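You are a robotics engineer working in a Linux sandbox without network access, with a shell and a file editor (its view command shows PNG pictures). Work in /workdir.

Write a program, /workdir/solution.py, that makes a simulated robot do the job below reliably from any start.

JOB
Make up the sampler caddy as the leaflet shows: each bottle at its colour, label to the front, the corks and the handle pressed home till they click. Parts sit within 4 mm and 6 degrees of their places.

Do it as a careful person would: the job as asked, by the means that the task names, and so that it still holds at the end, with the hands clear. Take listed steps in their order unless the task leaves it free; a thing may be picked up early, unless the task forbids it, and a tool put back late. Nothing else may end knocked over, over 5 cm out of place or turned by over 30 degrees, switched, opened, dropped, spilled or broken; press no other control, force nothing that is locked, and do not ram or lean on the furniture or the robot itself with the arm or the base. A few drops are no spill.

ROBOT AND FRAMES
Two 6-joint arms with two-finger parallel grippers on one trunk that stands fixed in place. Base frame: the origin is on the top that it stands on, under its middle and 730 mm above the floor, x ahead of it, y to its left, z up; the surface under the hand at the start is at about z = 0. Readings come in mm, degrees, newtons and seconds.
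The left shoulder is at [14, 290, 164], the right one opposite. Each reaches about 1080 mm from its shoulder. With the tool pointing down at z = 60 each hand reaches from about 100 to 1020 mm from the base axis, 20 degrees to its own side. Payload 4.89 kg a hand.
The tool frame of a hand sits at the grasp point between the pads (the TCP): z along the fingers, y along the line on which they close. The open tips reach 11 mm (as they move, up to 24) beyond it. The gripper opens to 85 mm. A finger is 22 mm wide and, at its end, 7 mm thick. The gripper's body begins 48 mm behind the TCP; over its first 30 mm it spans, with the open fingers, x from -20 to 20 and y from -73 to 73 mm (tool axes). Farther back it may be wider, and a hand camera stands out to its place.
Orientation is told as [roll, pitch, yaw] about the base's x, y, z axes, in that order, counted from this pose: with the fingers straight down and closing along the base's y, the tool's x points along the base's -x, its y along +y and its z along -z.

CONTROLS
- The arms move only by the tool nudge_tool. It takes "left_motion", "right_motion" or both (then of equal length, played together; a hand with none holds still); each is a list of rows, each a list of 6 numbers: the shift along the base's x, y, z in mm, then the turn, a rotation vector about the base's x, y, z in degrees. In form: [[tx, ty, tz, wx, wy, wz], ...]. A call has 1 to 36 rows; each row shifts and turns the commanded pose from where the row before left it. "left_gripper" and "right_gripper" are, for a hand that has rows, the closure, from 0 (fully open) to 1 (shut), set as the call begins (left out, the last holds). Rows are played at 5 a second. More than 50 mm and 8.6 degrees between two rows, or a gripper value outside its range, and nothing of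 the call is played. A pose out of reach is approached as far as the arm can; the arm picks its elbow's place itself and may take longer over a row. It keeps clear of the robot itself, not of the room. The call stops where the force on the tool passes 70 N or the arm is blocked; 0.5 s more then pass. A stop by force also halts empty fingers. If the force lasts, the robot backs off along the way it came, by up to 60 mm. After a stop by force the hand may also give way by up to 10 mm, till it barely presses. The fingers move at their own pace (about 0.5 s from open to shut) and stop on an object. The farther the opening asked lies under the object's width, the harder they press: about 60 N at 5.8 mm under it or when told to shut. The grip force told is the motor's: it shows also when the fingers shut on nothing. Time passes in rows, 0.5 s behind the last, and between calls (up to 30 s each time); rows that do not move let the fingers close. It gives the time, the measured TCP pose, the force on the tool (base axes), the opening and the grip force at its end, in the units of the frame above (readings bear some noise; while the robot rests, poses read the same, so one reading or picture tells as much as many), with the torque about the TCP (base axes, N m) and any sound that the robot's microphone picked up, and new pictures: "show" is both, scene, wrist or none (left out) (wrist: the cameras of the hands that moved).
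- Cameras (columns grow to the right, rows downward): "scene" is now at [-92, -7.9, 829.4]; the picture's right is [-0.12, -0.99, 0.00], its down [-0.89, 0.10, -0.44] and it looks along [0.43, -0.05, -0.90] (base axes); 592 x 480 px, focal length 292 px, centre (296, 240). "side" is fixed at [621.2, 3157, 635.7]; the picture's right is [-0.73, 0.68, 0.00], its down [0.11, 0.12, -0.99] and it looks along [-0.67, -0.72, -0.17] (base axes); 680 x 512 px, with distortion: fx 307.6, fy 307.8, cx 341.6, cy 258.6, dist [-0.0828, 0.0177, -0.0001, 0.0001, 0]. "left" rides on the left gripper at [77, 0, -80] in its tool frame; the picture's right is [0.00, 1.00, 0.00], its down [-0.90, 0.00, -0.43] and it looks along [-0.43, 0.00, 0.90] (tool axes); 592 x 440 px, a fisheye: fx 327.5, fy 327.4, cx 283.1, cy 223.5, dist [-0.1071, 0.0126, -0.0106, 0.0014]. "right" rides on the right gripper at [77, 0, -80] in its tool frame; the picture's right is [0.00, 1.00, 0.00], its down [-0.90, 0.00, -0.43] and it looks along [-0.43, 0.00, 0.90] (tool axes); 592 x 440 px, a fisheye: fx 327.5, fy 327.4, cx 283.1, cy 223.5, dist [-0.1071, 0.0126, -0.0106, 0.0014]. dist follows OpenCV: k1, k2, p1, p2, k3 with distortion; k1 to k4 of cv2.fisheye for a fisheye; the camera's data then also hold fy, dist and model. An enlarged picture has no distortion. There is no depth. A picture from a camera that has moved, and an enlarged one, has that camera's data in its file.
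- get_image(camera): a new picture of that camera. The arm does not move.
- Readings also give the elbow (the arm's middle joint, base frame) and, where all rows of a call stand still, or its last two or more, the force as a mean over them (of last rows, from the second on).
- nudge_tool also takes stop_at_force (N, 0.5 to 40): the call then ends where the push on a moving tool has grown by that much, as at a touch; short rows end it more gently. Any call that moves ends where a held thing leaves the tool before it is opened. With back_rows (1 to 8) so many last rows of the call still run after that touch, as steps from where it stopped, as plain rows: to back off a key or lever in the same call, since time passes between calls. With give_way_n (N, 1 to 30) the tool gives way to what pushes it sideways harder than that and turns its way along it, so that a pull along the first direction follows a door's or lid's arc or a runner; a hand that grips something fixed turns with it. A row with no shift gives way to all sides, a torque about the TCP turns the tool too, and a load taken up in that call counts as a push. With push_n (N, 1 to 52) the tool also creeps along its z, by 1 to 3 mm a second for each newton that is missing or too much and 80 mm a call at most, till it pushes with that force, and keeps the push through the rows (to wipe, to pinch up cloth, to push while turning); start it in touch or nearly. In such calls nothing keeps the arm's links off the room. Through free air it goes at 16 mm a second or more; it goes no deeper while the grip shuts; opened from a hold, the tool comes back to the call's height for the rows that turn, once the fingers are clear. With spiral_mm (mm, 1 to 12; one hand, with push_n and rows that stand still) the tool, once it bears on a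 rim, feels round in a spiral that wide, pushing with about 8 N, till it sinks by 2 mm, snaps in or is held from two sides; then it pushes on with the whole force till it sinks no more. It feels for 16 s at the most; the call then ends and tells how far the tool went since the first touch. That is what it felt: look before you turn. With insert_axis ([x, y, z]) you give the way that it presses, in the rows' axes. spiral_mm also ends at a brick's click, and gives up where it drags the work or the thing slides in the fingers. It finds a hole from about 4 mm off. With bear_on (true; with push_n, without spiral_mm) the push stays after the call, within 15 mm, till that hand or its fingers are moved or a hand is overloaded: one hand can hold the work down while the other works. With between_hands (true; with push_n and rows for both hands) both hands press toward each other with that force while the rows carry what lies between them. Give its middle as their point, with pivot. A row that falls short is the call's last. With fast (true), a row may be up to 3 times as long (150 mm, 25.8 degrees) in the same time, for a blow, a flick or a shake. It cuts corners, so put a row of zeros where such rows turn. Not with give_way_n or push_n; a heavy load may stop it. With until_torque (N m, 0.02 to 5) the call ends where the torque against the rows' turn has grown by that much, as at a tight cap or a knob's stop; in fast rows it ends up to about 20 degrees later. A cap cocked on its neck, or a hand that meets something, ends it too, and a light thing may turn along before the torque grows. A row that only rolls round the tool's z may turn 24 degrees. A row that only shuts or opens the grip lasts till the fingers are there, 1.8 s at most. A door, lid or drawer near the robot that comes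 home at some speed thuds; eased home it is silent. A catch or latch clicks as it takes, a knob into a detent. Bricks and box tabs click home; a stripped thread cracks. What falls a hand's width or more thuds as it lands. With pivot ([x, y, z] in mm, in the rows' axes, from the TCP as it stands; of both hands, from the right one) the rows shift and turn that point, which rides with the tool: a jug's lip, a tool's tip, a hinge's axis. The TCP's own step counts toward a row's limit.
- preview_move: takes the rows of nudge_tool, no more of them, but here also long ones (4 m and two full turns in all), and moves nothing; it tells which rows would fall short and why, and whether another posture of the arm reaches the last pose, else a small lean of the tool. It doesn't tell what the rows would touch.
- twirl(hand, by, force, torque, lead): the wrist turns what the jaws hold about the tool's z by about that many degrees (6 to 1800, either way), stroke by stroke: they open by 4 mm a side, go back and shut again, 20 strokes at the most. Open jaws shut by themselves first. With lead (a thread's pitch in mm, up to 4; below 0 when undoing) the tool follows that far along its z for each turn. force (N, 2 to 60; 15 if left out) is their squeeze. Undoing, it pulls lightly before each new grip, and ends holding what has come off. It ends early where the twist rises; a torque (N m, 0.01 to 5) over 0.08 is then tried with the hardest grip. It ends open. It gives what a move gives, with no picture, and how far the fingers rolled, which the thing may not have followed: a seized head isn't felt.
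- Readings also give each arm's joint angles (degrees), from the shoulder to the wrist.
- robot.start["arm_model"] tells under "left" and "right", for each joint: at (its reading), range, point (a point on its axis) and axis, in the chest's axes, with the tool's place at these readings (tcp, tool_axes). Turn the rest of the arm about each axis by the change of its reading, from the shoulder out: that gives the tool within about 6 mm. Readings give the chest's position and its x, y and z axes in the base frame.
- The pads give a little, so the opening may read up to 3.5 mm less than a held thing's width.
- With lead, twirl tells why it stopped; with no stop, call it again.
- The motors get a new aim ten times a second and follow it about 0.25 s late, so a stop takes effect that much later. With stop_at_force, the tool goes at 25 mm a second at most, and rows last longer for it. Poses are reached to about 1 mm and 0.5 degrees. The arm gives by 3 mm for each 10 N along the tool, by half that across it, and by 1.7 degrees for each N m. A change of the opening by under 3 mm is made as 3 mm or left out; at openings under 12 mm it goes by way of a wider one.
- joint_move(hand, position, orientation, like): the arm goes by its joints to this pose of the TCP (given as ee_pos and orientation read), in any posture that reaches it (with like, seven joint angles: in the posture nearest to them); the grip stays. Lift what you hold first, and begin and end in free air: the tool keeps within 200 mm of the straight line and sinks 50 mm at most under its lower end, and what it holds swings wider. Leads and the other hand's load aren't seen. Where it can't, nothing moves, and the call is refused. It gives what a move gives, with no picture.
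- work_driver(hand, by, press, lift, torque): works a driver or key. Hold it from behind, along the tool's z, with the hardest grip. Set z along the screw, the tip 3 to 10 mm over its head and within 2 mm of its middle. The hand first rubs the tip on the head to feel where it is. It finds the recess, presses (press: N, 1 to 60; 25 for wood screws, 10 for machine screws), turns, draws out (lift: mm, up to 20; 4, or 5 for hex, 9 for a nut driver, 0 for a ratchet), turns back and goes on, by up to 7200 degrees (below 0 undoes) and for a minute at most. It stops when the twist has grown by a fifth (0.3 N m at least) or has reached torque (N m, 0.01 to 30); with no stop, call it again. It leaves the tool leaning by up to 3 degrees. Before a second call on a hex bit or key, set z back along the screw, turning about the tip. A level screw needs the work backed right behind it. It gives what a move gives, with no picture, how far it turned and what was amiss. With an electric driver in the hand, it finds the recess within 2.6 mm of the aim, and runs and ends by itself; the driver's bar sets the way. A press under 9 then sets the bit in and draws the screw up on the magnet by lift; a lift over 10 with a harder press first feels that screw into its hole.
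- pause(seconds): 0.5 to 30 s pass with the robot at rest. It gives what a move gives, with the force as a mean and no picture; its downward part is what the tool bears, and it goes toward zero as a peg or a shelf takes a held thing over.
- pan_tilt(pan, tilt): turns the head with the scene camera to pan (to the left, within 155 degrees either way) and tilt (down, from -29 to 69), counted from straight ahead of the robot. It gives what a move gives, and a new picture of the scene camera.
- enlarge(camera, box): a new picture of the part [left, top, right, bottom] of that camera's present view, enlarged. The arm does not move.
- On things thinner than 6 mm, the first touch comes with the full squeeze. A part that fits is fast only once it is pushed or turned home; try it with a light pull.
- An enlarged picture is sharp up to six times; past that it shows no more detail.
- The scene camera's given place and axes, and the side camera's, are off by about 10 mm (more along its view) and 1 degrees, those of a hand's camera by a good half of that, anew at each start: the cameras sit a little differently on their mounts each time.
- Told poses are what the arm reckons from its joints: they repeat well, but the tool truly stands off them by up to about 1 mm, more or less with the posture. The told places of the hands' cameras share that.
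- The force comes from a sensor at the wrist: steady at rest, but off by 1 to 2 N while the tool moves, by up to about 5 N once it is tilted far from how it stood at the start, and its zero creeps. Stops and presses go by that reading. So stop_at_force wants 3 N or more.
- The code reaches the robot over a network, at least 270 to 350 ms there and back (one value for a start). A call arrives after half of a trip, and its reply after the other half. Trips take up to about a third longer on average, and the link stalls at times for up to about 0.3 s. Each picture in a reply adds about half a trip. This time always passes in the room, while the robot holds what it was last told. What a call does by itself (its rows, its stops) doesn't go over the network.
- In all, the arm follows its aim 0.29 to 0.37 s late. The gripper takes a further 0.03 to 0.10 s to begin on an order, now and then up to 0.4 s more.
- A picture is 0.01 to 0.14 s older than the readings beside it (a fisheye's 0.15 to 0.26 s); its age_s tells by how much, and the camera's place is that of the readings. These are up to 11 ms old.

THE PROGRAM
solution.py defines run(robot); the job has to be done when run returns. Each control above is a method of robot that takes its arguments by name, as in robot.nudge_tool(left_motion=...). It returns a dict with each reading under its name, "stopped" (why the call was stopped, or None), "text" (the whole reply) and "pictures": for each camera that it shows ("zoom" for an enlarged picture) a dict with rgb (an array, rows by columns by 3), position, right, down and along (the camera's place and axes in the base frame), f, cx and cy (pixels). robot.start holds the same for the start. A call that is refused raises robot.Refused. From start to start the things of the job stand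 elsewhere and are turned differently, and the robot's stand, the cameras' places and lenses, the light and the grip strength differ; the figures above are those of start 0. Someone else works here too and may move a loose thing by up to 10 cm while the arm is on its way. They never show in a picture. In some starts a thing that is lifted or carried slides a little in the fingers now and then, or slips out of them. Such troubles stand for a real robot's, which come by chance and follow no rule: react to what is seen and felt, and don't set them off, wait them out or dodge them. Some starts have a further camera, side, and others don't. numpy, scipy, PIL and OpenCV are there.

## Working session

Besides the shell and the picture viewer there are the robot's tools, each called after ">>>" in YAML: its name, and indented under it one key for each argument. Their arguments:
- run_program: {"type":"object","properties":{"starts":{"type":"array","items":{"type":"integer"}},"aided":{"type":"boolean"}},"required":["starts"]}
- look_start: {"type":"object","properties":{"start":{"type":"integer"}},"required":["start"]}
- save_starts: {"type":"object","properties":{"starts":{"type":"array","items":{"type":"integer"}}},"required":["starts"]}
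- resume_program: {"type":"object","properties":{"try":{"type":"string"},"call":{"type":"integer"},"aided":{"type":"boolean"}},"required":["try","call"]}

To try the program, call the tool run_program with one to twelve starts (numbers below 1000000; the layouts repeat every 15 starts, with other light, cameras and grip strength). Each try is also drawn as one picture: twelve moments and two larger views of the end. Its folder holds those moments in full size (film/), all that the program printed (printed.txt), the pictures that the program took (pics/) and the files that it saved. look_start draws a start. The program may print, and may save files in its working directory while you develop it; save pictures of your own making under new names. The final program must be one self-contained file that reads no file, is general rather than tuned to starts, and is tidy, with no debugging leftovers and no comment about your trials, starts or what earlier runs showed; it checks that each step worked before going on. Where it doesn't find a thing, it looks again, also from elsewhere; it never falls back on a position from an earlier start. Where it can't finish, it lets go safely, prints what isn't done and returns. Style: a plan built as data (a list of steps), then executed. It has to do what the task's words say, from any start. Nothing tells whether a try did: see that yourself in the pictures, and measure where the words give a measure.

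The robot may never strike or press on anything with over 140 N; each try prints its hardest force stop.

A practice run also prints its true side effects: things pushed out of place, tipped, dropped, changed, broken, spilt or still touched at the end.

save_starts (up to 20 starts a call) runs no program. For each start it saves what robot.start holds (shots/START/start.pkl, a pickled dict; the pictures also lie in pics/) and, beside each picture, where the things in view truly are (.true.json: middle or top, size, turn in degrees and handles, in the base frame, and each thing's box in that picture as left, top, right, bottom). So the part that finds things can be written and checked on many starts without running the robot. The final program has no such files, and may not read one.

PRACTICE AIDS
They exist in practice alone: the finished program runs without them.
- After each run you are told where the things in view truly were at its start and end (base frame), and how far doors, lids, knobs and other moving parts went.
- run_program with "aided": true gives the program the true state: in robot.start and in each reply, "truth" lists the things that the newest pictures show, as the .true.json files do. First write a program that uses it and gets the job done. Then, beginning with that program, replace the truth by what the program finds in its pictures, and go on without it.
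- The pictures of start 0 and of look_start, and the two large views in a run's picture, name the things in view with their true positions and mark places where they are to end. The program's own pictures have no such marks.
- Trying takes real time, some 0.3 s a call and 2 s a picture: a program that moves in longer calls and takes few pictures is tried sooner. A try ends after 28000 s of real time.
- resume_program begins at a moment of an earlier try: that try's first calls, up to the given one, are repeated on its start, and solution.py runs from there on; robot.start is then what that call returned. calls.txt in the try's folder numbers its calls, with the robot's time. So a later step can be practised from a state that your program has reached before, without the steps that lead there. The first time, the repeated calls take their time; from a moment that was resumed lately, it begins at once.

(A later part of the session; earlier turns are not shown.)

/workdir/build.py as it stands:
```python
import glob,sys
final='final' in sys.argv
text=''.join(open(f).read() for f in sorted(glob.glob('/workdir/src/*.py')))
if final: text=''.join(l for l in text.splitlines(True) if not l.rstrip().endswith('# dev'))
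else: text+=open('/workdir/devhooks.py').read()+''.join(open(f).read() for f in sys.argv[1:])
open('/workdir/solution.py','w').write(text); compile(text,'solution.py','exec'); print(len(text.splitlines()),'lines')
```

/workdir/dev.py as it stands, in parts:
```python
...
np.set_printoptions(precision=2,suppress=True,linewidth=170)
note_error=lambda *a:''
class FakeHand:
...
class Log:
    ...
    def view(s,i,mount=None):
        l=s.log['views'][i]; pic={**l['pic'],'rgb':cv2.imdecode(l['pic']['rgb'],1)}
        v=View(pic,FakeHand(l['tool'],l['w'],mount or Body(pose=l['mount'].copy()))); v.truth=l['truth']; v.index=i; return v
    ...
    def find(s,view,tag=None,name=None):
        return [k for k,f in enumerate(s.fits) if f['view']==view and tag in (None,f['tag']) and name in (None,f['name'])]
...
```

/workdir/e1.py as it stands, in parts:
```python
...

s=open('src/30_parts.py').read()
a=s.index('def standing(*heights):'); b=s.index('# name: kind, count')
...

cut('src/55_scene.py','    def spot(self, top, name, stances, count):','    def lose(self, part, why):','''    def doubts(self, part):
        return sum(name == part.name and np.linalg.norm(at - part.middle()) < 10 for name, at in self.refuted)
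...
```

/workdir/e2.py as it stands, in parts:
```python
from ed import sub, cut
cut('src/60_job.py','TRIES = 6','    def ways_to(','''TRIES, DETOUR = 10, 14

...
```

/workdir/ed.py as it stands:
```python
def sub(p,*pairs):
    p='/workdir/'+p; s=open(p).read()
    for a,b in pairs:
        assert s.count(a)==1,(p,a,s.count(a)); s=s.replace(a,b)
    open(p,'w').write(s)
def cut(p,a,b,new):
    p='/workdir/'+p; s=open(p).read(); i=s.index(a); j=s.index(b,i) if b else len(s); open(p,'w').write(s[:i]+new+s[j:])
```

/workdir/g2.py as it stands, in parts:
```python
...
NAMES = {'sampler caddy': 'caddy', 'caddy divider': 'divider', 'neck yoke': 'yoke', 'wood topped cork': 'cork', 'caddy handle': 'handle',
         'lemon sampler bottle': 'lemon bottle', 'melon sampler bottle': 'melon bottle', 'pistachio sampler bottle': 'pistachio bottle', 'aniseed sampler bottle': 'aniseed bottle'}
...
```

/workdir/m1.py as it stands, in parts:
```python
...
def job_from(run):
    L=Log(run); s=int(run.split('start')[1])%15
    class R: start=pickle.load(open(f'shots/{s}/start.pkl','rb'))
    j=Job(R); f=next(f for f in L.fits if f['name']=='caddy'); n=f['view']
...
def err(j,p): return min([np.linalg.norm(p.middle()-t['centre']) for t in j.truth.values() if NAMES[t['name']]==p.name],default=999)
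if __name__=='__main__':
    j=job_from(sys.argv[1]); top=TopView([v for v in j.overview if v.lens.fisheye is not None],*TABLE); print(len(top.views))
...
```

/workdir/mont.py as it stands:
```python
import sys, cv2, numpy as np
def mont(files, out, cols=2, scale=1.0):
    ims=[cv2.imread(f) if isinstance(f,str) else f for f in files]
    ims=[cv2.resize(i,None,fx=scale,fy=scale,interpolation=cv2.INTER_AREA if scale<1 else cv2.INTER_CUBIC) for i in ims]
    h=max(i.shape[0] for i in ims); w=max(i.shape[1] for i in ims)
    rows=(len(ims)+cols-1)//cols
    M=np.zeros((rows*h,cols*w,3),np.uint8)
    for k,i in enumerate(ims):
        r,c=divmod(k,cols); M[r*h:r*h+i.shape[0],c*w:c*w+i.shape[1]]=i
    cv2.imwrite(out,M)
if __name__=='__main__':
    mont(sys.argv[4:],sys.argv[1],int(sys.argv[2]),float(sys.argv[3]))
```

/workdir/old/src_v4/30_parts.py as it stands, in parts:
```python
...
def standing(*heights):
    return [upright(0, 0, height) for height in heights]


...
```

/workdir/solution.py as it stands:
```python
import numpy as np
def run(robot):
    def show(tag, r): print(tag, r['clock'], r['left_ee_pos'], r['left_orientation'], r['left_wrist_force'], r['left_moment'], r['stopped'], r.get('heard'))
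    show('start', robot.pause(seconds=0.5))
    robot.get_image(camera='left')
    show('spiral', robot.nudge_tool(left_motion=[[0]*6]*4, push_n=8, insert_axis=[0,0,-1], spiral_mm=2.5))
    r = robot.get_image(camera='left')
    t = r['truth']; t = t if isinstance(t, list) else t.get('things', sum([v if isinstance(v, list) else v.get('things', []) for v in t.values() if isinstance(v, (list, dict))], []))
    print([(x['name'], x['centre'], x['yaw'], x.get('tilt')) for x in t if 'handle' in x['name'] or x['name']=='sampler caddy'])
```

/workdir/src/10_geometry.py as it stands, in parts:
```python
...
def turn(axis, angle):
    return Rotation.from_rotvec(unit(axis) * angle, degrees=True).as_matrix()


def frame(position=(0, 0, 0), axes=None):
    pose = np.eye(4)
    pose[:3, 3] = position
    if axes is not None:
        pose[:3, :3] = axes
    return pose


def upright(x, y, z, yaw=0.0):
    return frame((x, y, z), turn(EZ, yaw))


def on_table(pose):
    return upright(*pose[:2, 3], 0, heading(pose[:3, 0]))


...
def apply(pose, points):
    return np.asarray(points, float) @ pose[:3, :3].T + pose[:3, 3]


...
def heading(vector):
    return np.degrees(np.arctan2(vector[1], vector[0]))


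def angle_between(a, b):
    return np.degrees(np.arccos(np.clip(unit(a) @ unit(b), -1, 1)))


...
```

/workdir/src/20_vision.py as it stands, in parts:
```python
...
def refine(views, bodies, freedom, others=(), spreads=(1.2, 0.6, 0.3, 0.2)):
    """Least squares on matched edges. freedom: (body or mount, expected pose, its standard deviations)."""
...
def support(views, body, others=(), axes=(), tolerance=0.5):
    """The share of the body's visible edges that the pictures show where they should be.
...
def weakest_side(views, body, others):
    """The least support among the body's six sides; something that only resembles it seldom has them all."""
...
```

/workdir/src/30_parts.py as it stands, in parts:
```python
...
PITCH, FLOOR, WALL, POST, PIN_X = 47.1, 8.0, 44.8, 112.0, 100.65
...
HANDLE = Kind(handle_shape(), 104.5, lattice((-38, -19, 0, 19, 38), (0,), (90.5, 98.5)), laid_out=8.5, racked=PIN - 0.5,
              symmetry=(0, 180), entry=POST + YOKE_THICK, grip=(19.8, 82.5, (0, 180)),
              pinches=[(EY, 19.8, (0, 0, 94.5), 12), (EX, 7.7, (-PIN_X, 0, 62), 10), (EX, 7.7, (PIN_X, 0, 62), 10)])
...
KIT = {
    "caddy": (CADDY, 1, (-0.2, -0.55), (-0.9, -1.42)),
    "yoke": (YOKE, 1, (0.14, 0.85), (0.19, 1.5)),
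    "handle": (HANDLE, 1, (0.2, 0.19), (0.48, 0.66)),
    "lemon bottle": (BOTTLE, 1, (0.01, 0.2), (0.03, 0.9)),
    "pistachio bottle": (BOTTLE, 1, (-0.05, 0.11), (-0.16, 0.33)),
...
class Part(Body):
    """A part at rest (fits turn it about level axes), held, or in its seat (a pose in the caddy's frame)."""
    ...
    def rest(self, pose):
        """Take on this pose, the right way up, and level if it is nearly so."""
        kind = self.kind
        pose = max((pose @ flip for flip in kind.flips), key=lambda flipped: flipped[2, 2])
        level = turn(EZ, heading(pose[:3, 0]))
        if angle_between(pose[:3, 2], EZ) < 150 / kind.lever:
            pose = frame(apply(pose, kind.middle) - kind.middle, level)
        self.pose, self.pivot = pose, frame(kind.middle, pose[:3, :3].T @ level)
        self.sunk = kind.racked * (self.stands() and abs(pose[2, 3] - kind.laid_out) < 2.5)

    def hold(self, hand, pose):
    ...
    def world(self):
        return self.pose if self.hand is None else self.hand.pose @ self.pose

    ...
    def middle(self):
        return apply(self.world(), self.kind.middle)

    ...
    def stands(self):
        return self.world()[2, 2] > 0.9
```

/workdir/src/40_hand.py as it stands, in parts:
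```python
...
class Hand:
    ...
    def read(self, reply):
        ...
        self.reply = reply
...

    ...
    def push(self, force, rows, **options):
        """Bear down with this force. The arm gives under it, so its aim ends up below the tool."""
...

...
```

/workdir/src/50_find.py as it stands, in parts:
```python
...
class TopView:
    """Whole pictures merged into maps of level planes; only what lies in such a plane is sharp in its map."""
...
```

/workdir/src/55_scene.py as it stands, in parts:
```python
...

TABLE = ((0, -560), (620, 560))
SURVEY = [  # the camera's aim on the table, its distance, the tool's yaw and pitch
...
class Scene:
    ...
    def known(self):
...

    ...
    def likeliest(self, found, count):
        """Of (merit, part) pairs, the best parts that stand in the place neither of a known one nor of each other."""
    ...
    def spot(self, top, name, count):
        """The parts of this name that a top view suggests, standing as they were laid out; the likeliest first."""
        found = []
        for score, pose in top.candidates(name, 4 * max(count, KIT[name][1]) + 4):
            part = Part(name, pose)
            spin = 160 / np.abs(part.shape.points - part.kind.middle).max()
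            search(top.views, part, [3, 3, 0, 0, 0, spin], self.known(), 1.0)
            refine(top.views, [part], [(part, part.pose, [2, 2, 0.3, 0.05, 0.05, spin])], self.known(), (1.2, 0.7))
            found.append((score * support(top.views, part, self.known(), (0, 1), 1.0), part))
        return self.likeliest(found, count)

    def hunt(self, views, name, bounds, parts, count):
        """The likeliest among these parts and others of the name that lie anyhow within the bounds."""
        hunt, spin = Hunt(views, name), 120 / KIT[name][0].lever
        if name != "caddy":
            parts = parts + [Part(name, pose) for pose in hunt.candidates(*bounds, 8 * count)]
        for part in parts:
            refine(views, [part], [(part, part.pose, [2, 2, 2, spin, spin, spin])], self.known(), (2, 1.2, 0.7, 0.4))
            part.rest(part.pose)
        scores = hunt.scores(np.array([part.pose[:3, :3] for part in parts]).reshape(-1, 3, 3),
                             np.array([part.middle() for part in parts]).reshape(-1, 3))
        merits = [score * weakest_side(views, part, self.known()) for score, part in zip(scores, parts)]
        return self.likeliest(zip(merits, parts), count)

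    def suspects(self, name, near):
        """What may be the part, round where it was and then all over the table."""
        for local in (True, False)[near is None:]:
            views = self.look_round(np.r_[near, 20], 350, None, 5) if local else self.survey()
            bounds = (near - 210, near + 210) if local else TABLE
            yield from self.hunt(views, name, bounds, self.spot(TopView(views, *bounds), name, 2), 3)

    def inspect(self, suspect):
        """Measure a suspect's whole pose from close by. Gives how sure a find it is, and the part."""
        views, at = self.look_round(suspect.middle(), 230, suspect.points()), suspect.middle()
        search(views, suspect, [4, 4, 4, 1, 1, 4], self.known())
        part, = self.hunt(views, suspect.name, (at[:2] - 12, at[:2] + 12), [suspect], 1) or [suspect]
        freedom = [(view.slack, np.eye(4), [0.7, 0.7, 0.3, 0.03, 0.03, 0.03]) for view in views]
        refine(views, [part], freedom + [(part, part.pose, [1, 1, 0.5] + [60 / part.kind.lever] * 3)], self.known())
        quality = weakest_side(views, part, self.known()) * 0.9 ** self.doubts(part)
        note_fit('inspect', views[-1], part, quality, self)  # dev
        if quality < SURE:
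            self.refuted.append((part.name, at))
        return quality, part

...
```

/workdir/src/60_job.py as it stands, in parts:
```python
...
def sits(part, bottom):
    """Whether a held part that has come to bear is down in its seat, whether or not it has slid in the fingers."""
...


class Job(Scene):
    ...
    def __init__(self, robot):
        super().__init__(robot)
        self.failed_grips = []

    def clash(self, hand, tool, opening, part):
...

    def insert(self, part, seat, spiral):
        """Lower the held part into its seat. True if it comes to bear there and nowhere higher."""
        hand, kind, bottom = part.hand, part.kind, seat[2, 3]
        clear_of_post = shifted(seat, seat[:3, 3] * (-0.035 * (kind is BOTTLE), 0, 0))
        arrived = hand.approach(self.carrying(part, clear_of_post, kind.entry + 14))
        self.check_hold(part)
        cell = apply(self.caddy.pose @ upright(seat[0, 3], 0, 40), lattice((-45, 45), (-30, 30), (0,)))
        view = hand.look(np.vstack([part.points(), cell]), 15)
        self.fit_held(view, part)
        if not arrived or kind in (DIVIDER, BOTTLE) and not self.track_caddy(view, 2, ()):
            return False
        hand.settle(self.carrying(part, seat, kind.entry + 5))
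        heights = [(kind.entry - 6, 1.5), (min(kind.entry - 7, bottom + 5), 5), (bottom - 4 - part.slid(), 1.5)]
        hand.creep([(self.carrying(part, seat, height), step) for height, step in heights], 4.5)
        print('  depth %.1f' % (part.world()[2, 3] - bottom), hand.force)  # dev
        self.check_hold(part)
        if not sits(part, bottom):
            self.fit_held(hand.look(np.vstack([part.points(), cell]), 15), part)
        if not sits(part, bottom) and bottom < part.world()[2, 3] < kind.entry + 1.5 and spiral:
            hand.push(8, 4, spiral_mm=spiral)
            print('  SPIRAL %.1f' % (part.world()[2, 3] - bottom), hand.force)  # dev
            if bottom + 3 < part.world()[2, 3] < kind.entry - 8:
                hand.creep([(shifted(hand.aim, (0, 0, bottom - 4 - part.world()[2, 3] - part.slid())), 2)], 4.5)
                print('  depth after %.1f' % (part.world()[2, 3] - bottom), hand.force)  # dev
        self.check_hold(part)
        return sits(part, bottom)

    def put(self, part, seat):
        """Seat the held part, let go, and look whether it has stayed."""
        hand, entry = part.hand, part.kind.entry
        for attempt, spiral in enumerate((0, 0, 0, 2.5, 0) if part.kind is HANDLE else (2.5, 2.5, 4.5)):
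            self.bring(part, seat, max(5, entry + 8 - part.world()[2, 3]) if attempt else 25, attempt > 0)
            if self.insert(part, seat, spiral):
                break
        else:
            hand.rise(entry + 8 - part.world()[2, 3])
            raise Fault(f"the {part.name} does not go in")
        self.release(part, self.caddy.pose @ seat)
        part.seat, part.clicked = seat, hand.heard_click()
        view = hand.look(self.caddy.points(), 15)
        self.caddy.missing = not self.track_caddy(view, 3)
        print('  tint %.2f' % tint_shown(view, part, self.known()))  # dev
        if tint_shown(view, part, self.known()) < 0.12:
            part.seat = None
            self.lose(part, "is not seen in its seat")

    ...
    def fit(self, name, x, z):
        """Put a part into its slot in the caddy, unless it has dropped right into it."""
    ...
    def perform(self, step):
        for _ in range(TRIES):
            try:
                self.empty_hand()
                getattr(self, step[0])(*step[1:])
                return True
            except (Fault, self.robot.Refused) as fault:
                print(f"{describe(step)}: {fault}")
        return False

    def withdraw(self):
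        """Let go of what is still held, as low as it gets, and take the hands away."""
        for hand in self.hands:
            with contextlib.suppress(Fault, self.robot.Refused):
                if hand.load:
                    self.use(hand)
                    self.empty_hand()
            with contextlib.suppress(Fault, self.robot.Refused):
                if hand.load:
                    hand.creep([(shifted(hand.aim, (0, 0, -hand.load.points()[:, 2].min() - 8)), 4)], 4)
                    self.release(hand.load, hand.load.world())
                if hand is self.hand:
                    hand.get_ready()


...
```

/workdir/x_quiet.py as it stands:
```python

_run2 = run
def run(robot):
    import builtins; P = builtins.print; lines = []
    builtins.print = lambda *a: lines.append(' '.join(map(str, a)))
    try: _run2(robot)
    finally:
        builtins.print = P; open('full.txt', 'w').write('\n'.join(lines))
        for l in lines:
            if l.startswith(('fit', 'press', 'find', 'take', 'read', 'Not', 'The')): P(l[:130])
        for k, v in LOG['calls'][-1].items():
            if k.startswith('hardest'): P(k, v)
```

```bash
cd /workdir && python3 - <<'EOF'
from ed import *
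sub('src/30_parts.py',
('''        """Take on this pose, the right way up, and level if it is nearly so."""
        kind = self.kind
        pose = max((pose @ flip for flip in kind.flips), key=lambda flipped: flipped[2, 2])
        level = turn(EZ, heading(pose[:3, 0]))
        if angle_between(pose[:3, 2], EZ) < 150 / kind.lever:
            pose = frame(apply(pose, kind.middle) - kind.middle, level)
        self.pose, self.pivot = pose, frame(kind.middle, pose[:3, :3].T @ level)
        self.sunk = kind.racked * (self.stands() and abs(pose[2, 3] - kind.laid_out) < 2.5)
''','''        """Take on this pose, the right way up."""
        kind = self.kind
        pose = max((pose @ flip for flip in kind.flips), key=lambda flipped: flipped[2, 2])
        self.pose, self.pivot = pose, frame(kind.middle, pose[:3, :3].T @ on_table(pose)[:3, :3])
        self.sunk = kind.racked * (self.stands() and abs(pose[2, 3] - kind.laid_out) < 3)

    def levelled(self):
        """Its pose, made level if it is nearly so."""
        if angle_between(self.pose[:3, 2], EZ) > 150 / self.kind.lever:
            return self.pose
        return frame(self.middle() - self.kind.middle, on_table(self.pose)[:3, :3])
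'''))
sub('src/55_scene.py',
('''            found.append((score * support(top.views, part, self.known(), (0, 1), 1.0), part))
        return self.likeliest(found, count)
''','''            shown = support(top.views, part, self.known(), (), 1.0) + weakest_side(top.views, part, self.known())
            found.append((score * shown / 2, part))
        found.sort(key=lambda pair: -pair[0])
        strays = [np.linalg.norm(part.middle() - found[0][1].middle()) > RACK_LENGTH for _, part in found]
        return self.likeliest([(merit * 0.6 ** stray, part) for (merit, part), stray in zip(found, strays)], count)
'''),
('''TABLE = ((0, -560), (620, 560))''','''TABLE, RACK_LENGTH = ((0, -560), (620, 560)), 230.0'''),
('''            refine(views, [part], [(part, part.pose, [2, 2, 2, spin, spin, spin])], self.known(), (2, 1.2, 0.7, 0.4))
''','''            refine(views, [part], [(part, part.levelled(), [2] * 3 + [spin] * 3)], self.known(), (2, 1.2, 0.7, 0.4))
'''),
('''            yield from self.hunt(views, name, bounds, self.spot(TopView(views, *bounds), name, 2), 3)
''','''            standing = self.spot(TopView(views, *bounds), name, 3)
            yield from standing[:1]
            yield from self.hunt(views, name, bounds, standing[1:], 3)
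'''),
('''        refine(views, [part], freedom + [(part, part.pose, [1, 1, 0.5] + [60 / part.kind.lever] * 3)], self.known())
''','''        freedom += [(part, part.levelled(), [1, 1, 0.5] + [60 / part.kind.lever] * 3)]
        refine(views, [part], freedom, self.known())
'''))
sub('src/60_job.py',
('''    def insert(self, part, seat, spiral):''','''    def insert(self, part, seat, attempt):'''),
('''        if not sits(part, bottom) and bottom < part.world()[2, 3] < kind.entry + 1.5 and spiral:
            hand.push(8, 4, spiral_mm=spiral)
''','''        rim = POST - 1.5 if kind is HANDLE and attempt < 3 else kind.entry + 1.5
        if not sits(part, bottom) and bottom < part.world()[2, 3] < rim:
            hand.push(8, 4, spiral_mm=4.5 if attempt == 2 and kind is not HANDLE else 2.5)
'''),
('''        for attempt, spiral in enumerate((0, 0, 0, 2.5, 0) if part.kind is HANDLE else (2.5, 2.5, 4.5)):''',
 '''        for attempt in range(5 if part.kind is HANDLE else 3):'''),
('''            if self.insert(part, seat, spiral):''','''            if self.insert(part, seat, attempt):'''),
('''            except (Fault, self.robot.Refused) as fault:''','''            except self.setbacks as fault:'''),
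('''        self.failed_grips = []
''','''        self.failed_grips, self.setbacks = [], (Fault, robot.Refused, ValueError, cv2.error)
'''))
s=open('src/60_job.py').read().replace('contextlib.suppress(Fault, self.robot.Refused)','contextlib.suppress(*self.setbacks)'); open('src/60_job.py','w').write(s)
EOF
cat > n1.py <<'EOF'
# offline: replay logged inspects with the present code
from m1 import *
import builtins
P=builtins.print
def replay(j,L,k,pose=None):
    f=L.fits[k]; _,c,o=L.fit(k); j.parts=o; j.refuted=[]
    vs=[L.view(f['view']-i,j.mount) for i in (2,1,0)]
    for v in vs: v.hand.white=j.white
    j.look_round=lambda *a:vs
    builtins.print=lambda *a:None
    q,p=j.inspect(Part(c.name,f['pose'].copy() if pose is None else pose)); builtins.print=P
    T=[t for v in vs for t in v.truth if NAMES[t['name']]==c.name]; t=min(T,key=lambda t:np.linalg.norm(p.middle()-t['centre']),default=None)
    return '%.2f -> %.2f'%(f['q'],q), t and (round(np.linalg.norm(p.middle()-t['centre']),1), round(angle_between(p.pose[:3,2],EZ),1), t['tilt'])
if __name__=='__main__':
  j=job_from('018_start84'); L=j.L
  print(replay(j,L,L.find(123,'inspect')[0],upright(310.2,-330.5,8,98)))
  for run in sys.argv[1:]:
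    j=job_from(run); L=j.L
    for k,f in enumerate(L.fits):
        if f['tag']!='inspect' or f['name']=='caddy': continue
        mid=apply(f['pose'],KIT[f['name']][0].middle); T=[t for t in L.log['views'][f['view']]['truth'] if NAMES[t['name']]==f['name']]
        d=min([np.linalg.norm(mid-t['centre']) for t in T],default=999)
        if d<4: print(run,f['view'],f['name'],round(d,1),*replay(j,L,k),flush=True)
EOF
time (python3 n1.py 018_start84 018_start77 017_start48 017_start53 > tmp/n1a.txt 2>&1 & python3 n1.py 017_start46 017_start49 017_start51 017_start56 > tmp/n1b.txt 2>&1; wait); cat tmp/n1a.txt tmp/n1b.txt | sed 's/np.float64//g; s/01._start//'
```

```text
Traceback (most recent call last):
  File "/workdir/n1.py", line 15, in <module>
    j=job_from('84'); L=j.L
  File "/workdir/m1.py", line 8, in job_from
    j=Job(R); f=next(f for f in L.fits if f['name']=='caddy'); n=f['view']
  File "/workdir/src/60_job.py", line 76, in __init__
    self.failed_grips, self.setbacks = [], (Fault, robot.Refused, ValueError, cv2.error)
                                                   ^^^^^^^^^^^^^
AttributeError: type object 'R' has no attribute 'Refused'
Traceback (most recent call last):
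  File "/workdir/n1.py", line 15, in <module>
    j=job_from('84'); L=j.L
  File "/workdir/m1.py", line 8, in job_from
    j=Job(R); f=next(f for f in L.fits if f['name']=='caddy'); n=f['view']
  File "/workdir/src/60_job.py", line 76, in __init__
    self.failed_grips, self.setbacks = [], (Fault, robot.Refused, ValueError, cv2.error)
                                                   ^^^^^^^^^^^^^
AttributeError: type object 'R' has no attribute 'Refused'
real	0m0.573s
user	0m0.966s
sys	0m0.143s
```

```bash
cd /workdir && sed -i "s/class R: start=pickle.load(open(f'shots\/{s}\/start.pkl','rb'))/class R: start=pickle.load(open(f'shots\/{s}\/start.pkl','rb')); Refused=KeyError/" m1.py g2.py && export OMP_NUM_THREADS=1 OPENBLAS_NUM_THREADS=1; time (python3 n1.py 018_start84 018_start77 017_start48 017_start53 > tmp/n1a.txt 2>&1 & python3 n1.py 017_start46 017_start49 017_start51 017_start56 > tmp/n1b.txt 2>&1; wait); cat tmp/n1a.txt tmp/n1b.txt | sed 's/np.float64//g; s/01._start//'
```

```text
Traceback (most recent call last):
  File "/workdir/n1.py", line 16, in <module>
    print(replay(j,L,L.find(123,'inspect')[0],upright(310.2,-330.5,8,98)))
  File "/workdir/n1.py", line 11, in replay
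    q,p=j.inspect(Part(c.name,f['pose'].copy() if pose is None else pose)); builtins.print=P
  File "/workdir/src/55_scene.py", line 142, in inspect
    note_fit('inspect', views[-1], part, quality, self)  # dev
NameError: name 'note_fit' is not defined
Traceback (most recent call last):
  File "/workdir/n1.py", line 16, in <module>
    print(replay(j,L,L.find(123,'inspect')[0],upright(310.2,-330.5,8,98)))
  File "/workdir/n1.py", line 11, in replay
    q,p=j.inspect(Part(c.name,f['pose'].copy() if pose is None else pose)); builtins.print=P
  File "/workdir/src/55_scene.py", line 142, in inspect
    note_fit('inspect', views[-1], part, quality, self)  # dev
NameError: name 'note_fit' is not defined
real	0m2.934s
user	0m5.178s
sys	0m0.508s
```

```bash
cd /workdir && sed -i "s/^note_error=lambda \*a:''/note_error=note_fit=lambda *a:''/" dev.py && export OMP_NUM_THREADS=1 OPENBLAS_NUM_THREADS=1; time (python3 n1.py 018_start84 018_start77 017_start48 017_start53 > tmp/n1a.txt 2>&1 & python3 n1.py 017_start46 017_start49 017_start51 017_start56 > tmp/n1b.txt 2>&1; wait); cat tmp/n1a.txt tmp/n1b.txt | sed 's/np.float64//g; s/01._start//'
```

```text
('0.65 -> 0.88', ((1.5), (2.6), 3))
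84 31 divider 1.2 0.88 -> 0.88 ((1.2), (0.1), 0)
84 139 divider 1.0 0.89 -> 0.89 ((1.0), (90.0), 90)
84 148 divider 0.5 0.90 -> 0.89 ((0.5), (90.0), 90)
77 20 divider 1.1 0.84 -> 0.86 ((1.1), (10.6), 11)
77 42 divider 1.5 0.98 -> 0.98 ((1.5), (82.2), 99)
77 52 divider 1.1 0.92 -> 0.92 ((1.1), (0.0), 180)
48 31 divider 1.1 0.65 -> 0.63 ((1.2), (67.6), 114)
48 65 divider 1.5 0.63 -> 0.79 ((1.4), (68.0), 114)
48 124 divider 2.4 0.68 -> 0.83 ((2.8), (82.5), 97)
48 127 divider 1.5 0.93 -> 0.89 ((1.5), (0.2), 0)
48 136 divider 1.2 0.82 -> 0.92 ((1.3), (10.7), 11)
48 149 divider 1.0 0.89 -> 0.87 ((1.1), (10.6), 11)
48 162 divider 1.9 0.62 -> 0.84 ((2.2), (82.4), 97)
48 228 divider 2.4 0.71 -> 0.97 ((2.6), (83.8), 97)
48 238 divider 1.8 0.92 -> 0.88 ((1.7), (88.8), 90)
48 248 divider 1.5 0.82 -> 0.84 ((1.8), (0.1), 180)
48 262 lemon bottle 2.2 0.75 -> 0.59 ((2.1), (95.8), 95)
48 272 lemon bottle 0.8 0.83 -> 0.64 ((0.8), (0.2), 0)
48 300 aniseed bottle 1.2 0.84 -> 0.71 ((1.0), (0.4), 0)
48 334 aniseed bottle 0.8 0.75 -> 0.82 ((0.9), (0.3), 0)
48 348 yoke 0.8 0.89 -> 0.87 ((0.7), (0.0), 0)
48 361 cork 0.6 0.98 -> 0.98 ((0.5), (0.1), 0)
48 386 handle 0.7 0.87 -> 0.87 ((0.6), (0.1), 0)
53 25 divider 1.0 0.94 -> 0.92 ((1.3), (0.2), 0)
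53 50 lemon bottle 0.7 0.81 -> 0.65 ((0.8), (75.4), 75)
53 60 lemon bottle 0.5 0.89 -> 0.83 ((0.4), (0.2), 0)
53 101 cork 0.5 0.93 -> 0.93 ((0.5), (179.9), 180)
53 117 cork 0.7 0.93 -> 0.82 ((0.6), (90.1), 90)
('0.65 -> 0.88', ((1.5), (2.6), 3))
46 20 divider 2.2 0.73 -> 0.83 ((2.2), (89.1), 90)
49 20 divider 2.5 0.76 -> 0.70 ((0.9), (89.7), 88)
49 33 divider 0.4 0.88 -> 0.90 ((0.8), (89.4), 88)
49 43 divider 1.2 0.69 -> 0.94 ((1.1), (89.9), 90)
49 75 divider 1.5 0.60 -> 0.70 ((1.5), (88.7), 90)
49 169 divider 1.6 0.54 -> 0.87 ((1.1), (89.0), 90)
49 198 divider 1.6 0.69 -> 0.72 ((1.6), (89.9), 90)
49 230 divider 0.8 0.86 -> 0.89 ((0.8), (0.3), 0)
49 247 divider 1.2 0.81 -> 0.93 ((1.2), (78.2), 103)
49 256 divider 1.4 0.68 -> 0.79 ((1.5), (80.5), 101)
49 278 divider 1.4 0.59 -> 0.73 ((1.6), (79.7), 101)
51 20 divider 2.6 0.53 -> 0.77 ((0.8), (90.0), 90)
56 20 divider 1.9 0.85 -> 0.83 ((1.9), (88.7), 90)
56 30 divider 0.3 0.90 -> 0.90 ((0.7), (0.9), 179)
56 39 divider 1.3 0.84 -> 0.82 ((1.4), (88.9), 90)
56 49 divider 0.4 0.77 -> 0.85 ((0.5), (0.8), 1)
56 65 divider 1.6 0.82 -> 0.88 ((1.7), (56.1), 124)
56 75 divider 0.9 0.91 -> 0.88 ((1.1), (0.9), 179)
56 105 lemon bottle 1.7 0.78 -> 0.69 ((1.7), (74.0), 73)
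56 120 lemon bottle 0.7 0.80 -> 0.76 ((1.0), (0.3), 0)
56 159 cork 1.6 0.78 -> 0.78 ((1.4), (45.3), 45)
real	1m3.736s
user	1m48.977s
sys	0m2.281s
```

```bash
cd /workdir && python3 build.py x_quiet.py && python3 -c "import solution"
```

```text
1969 lines
```

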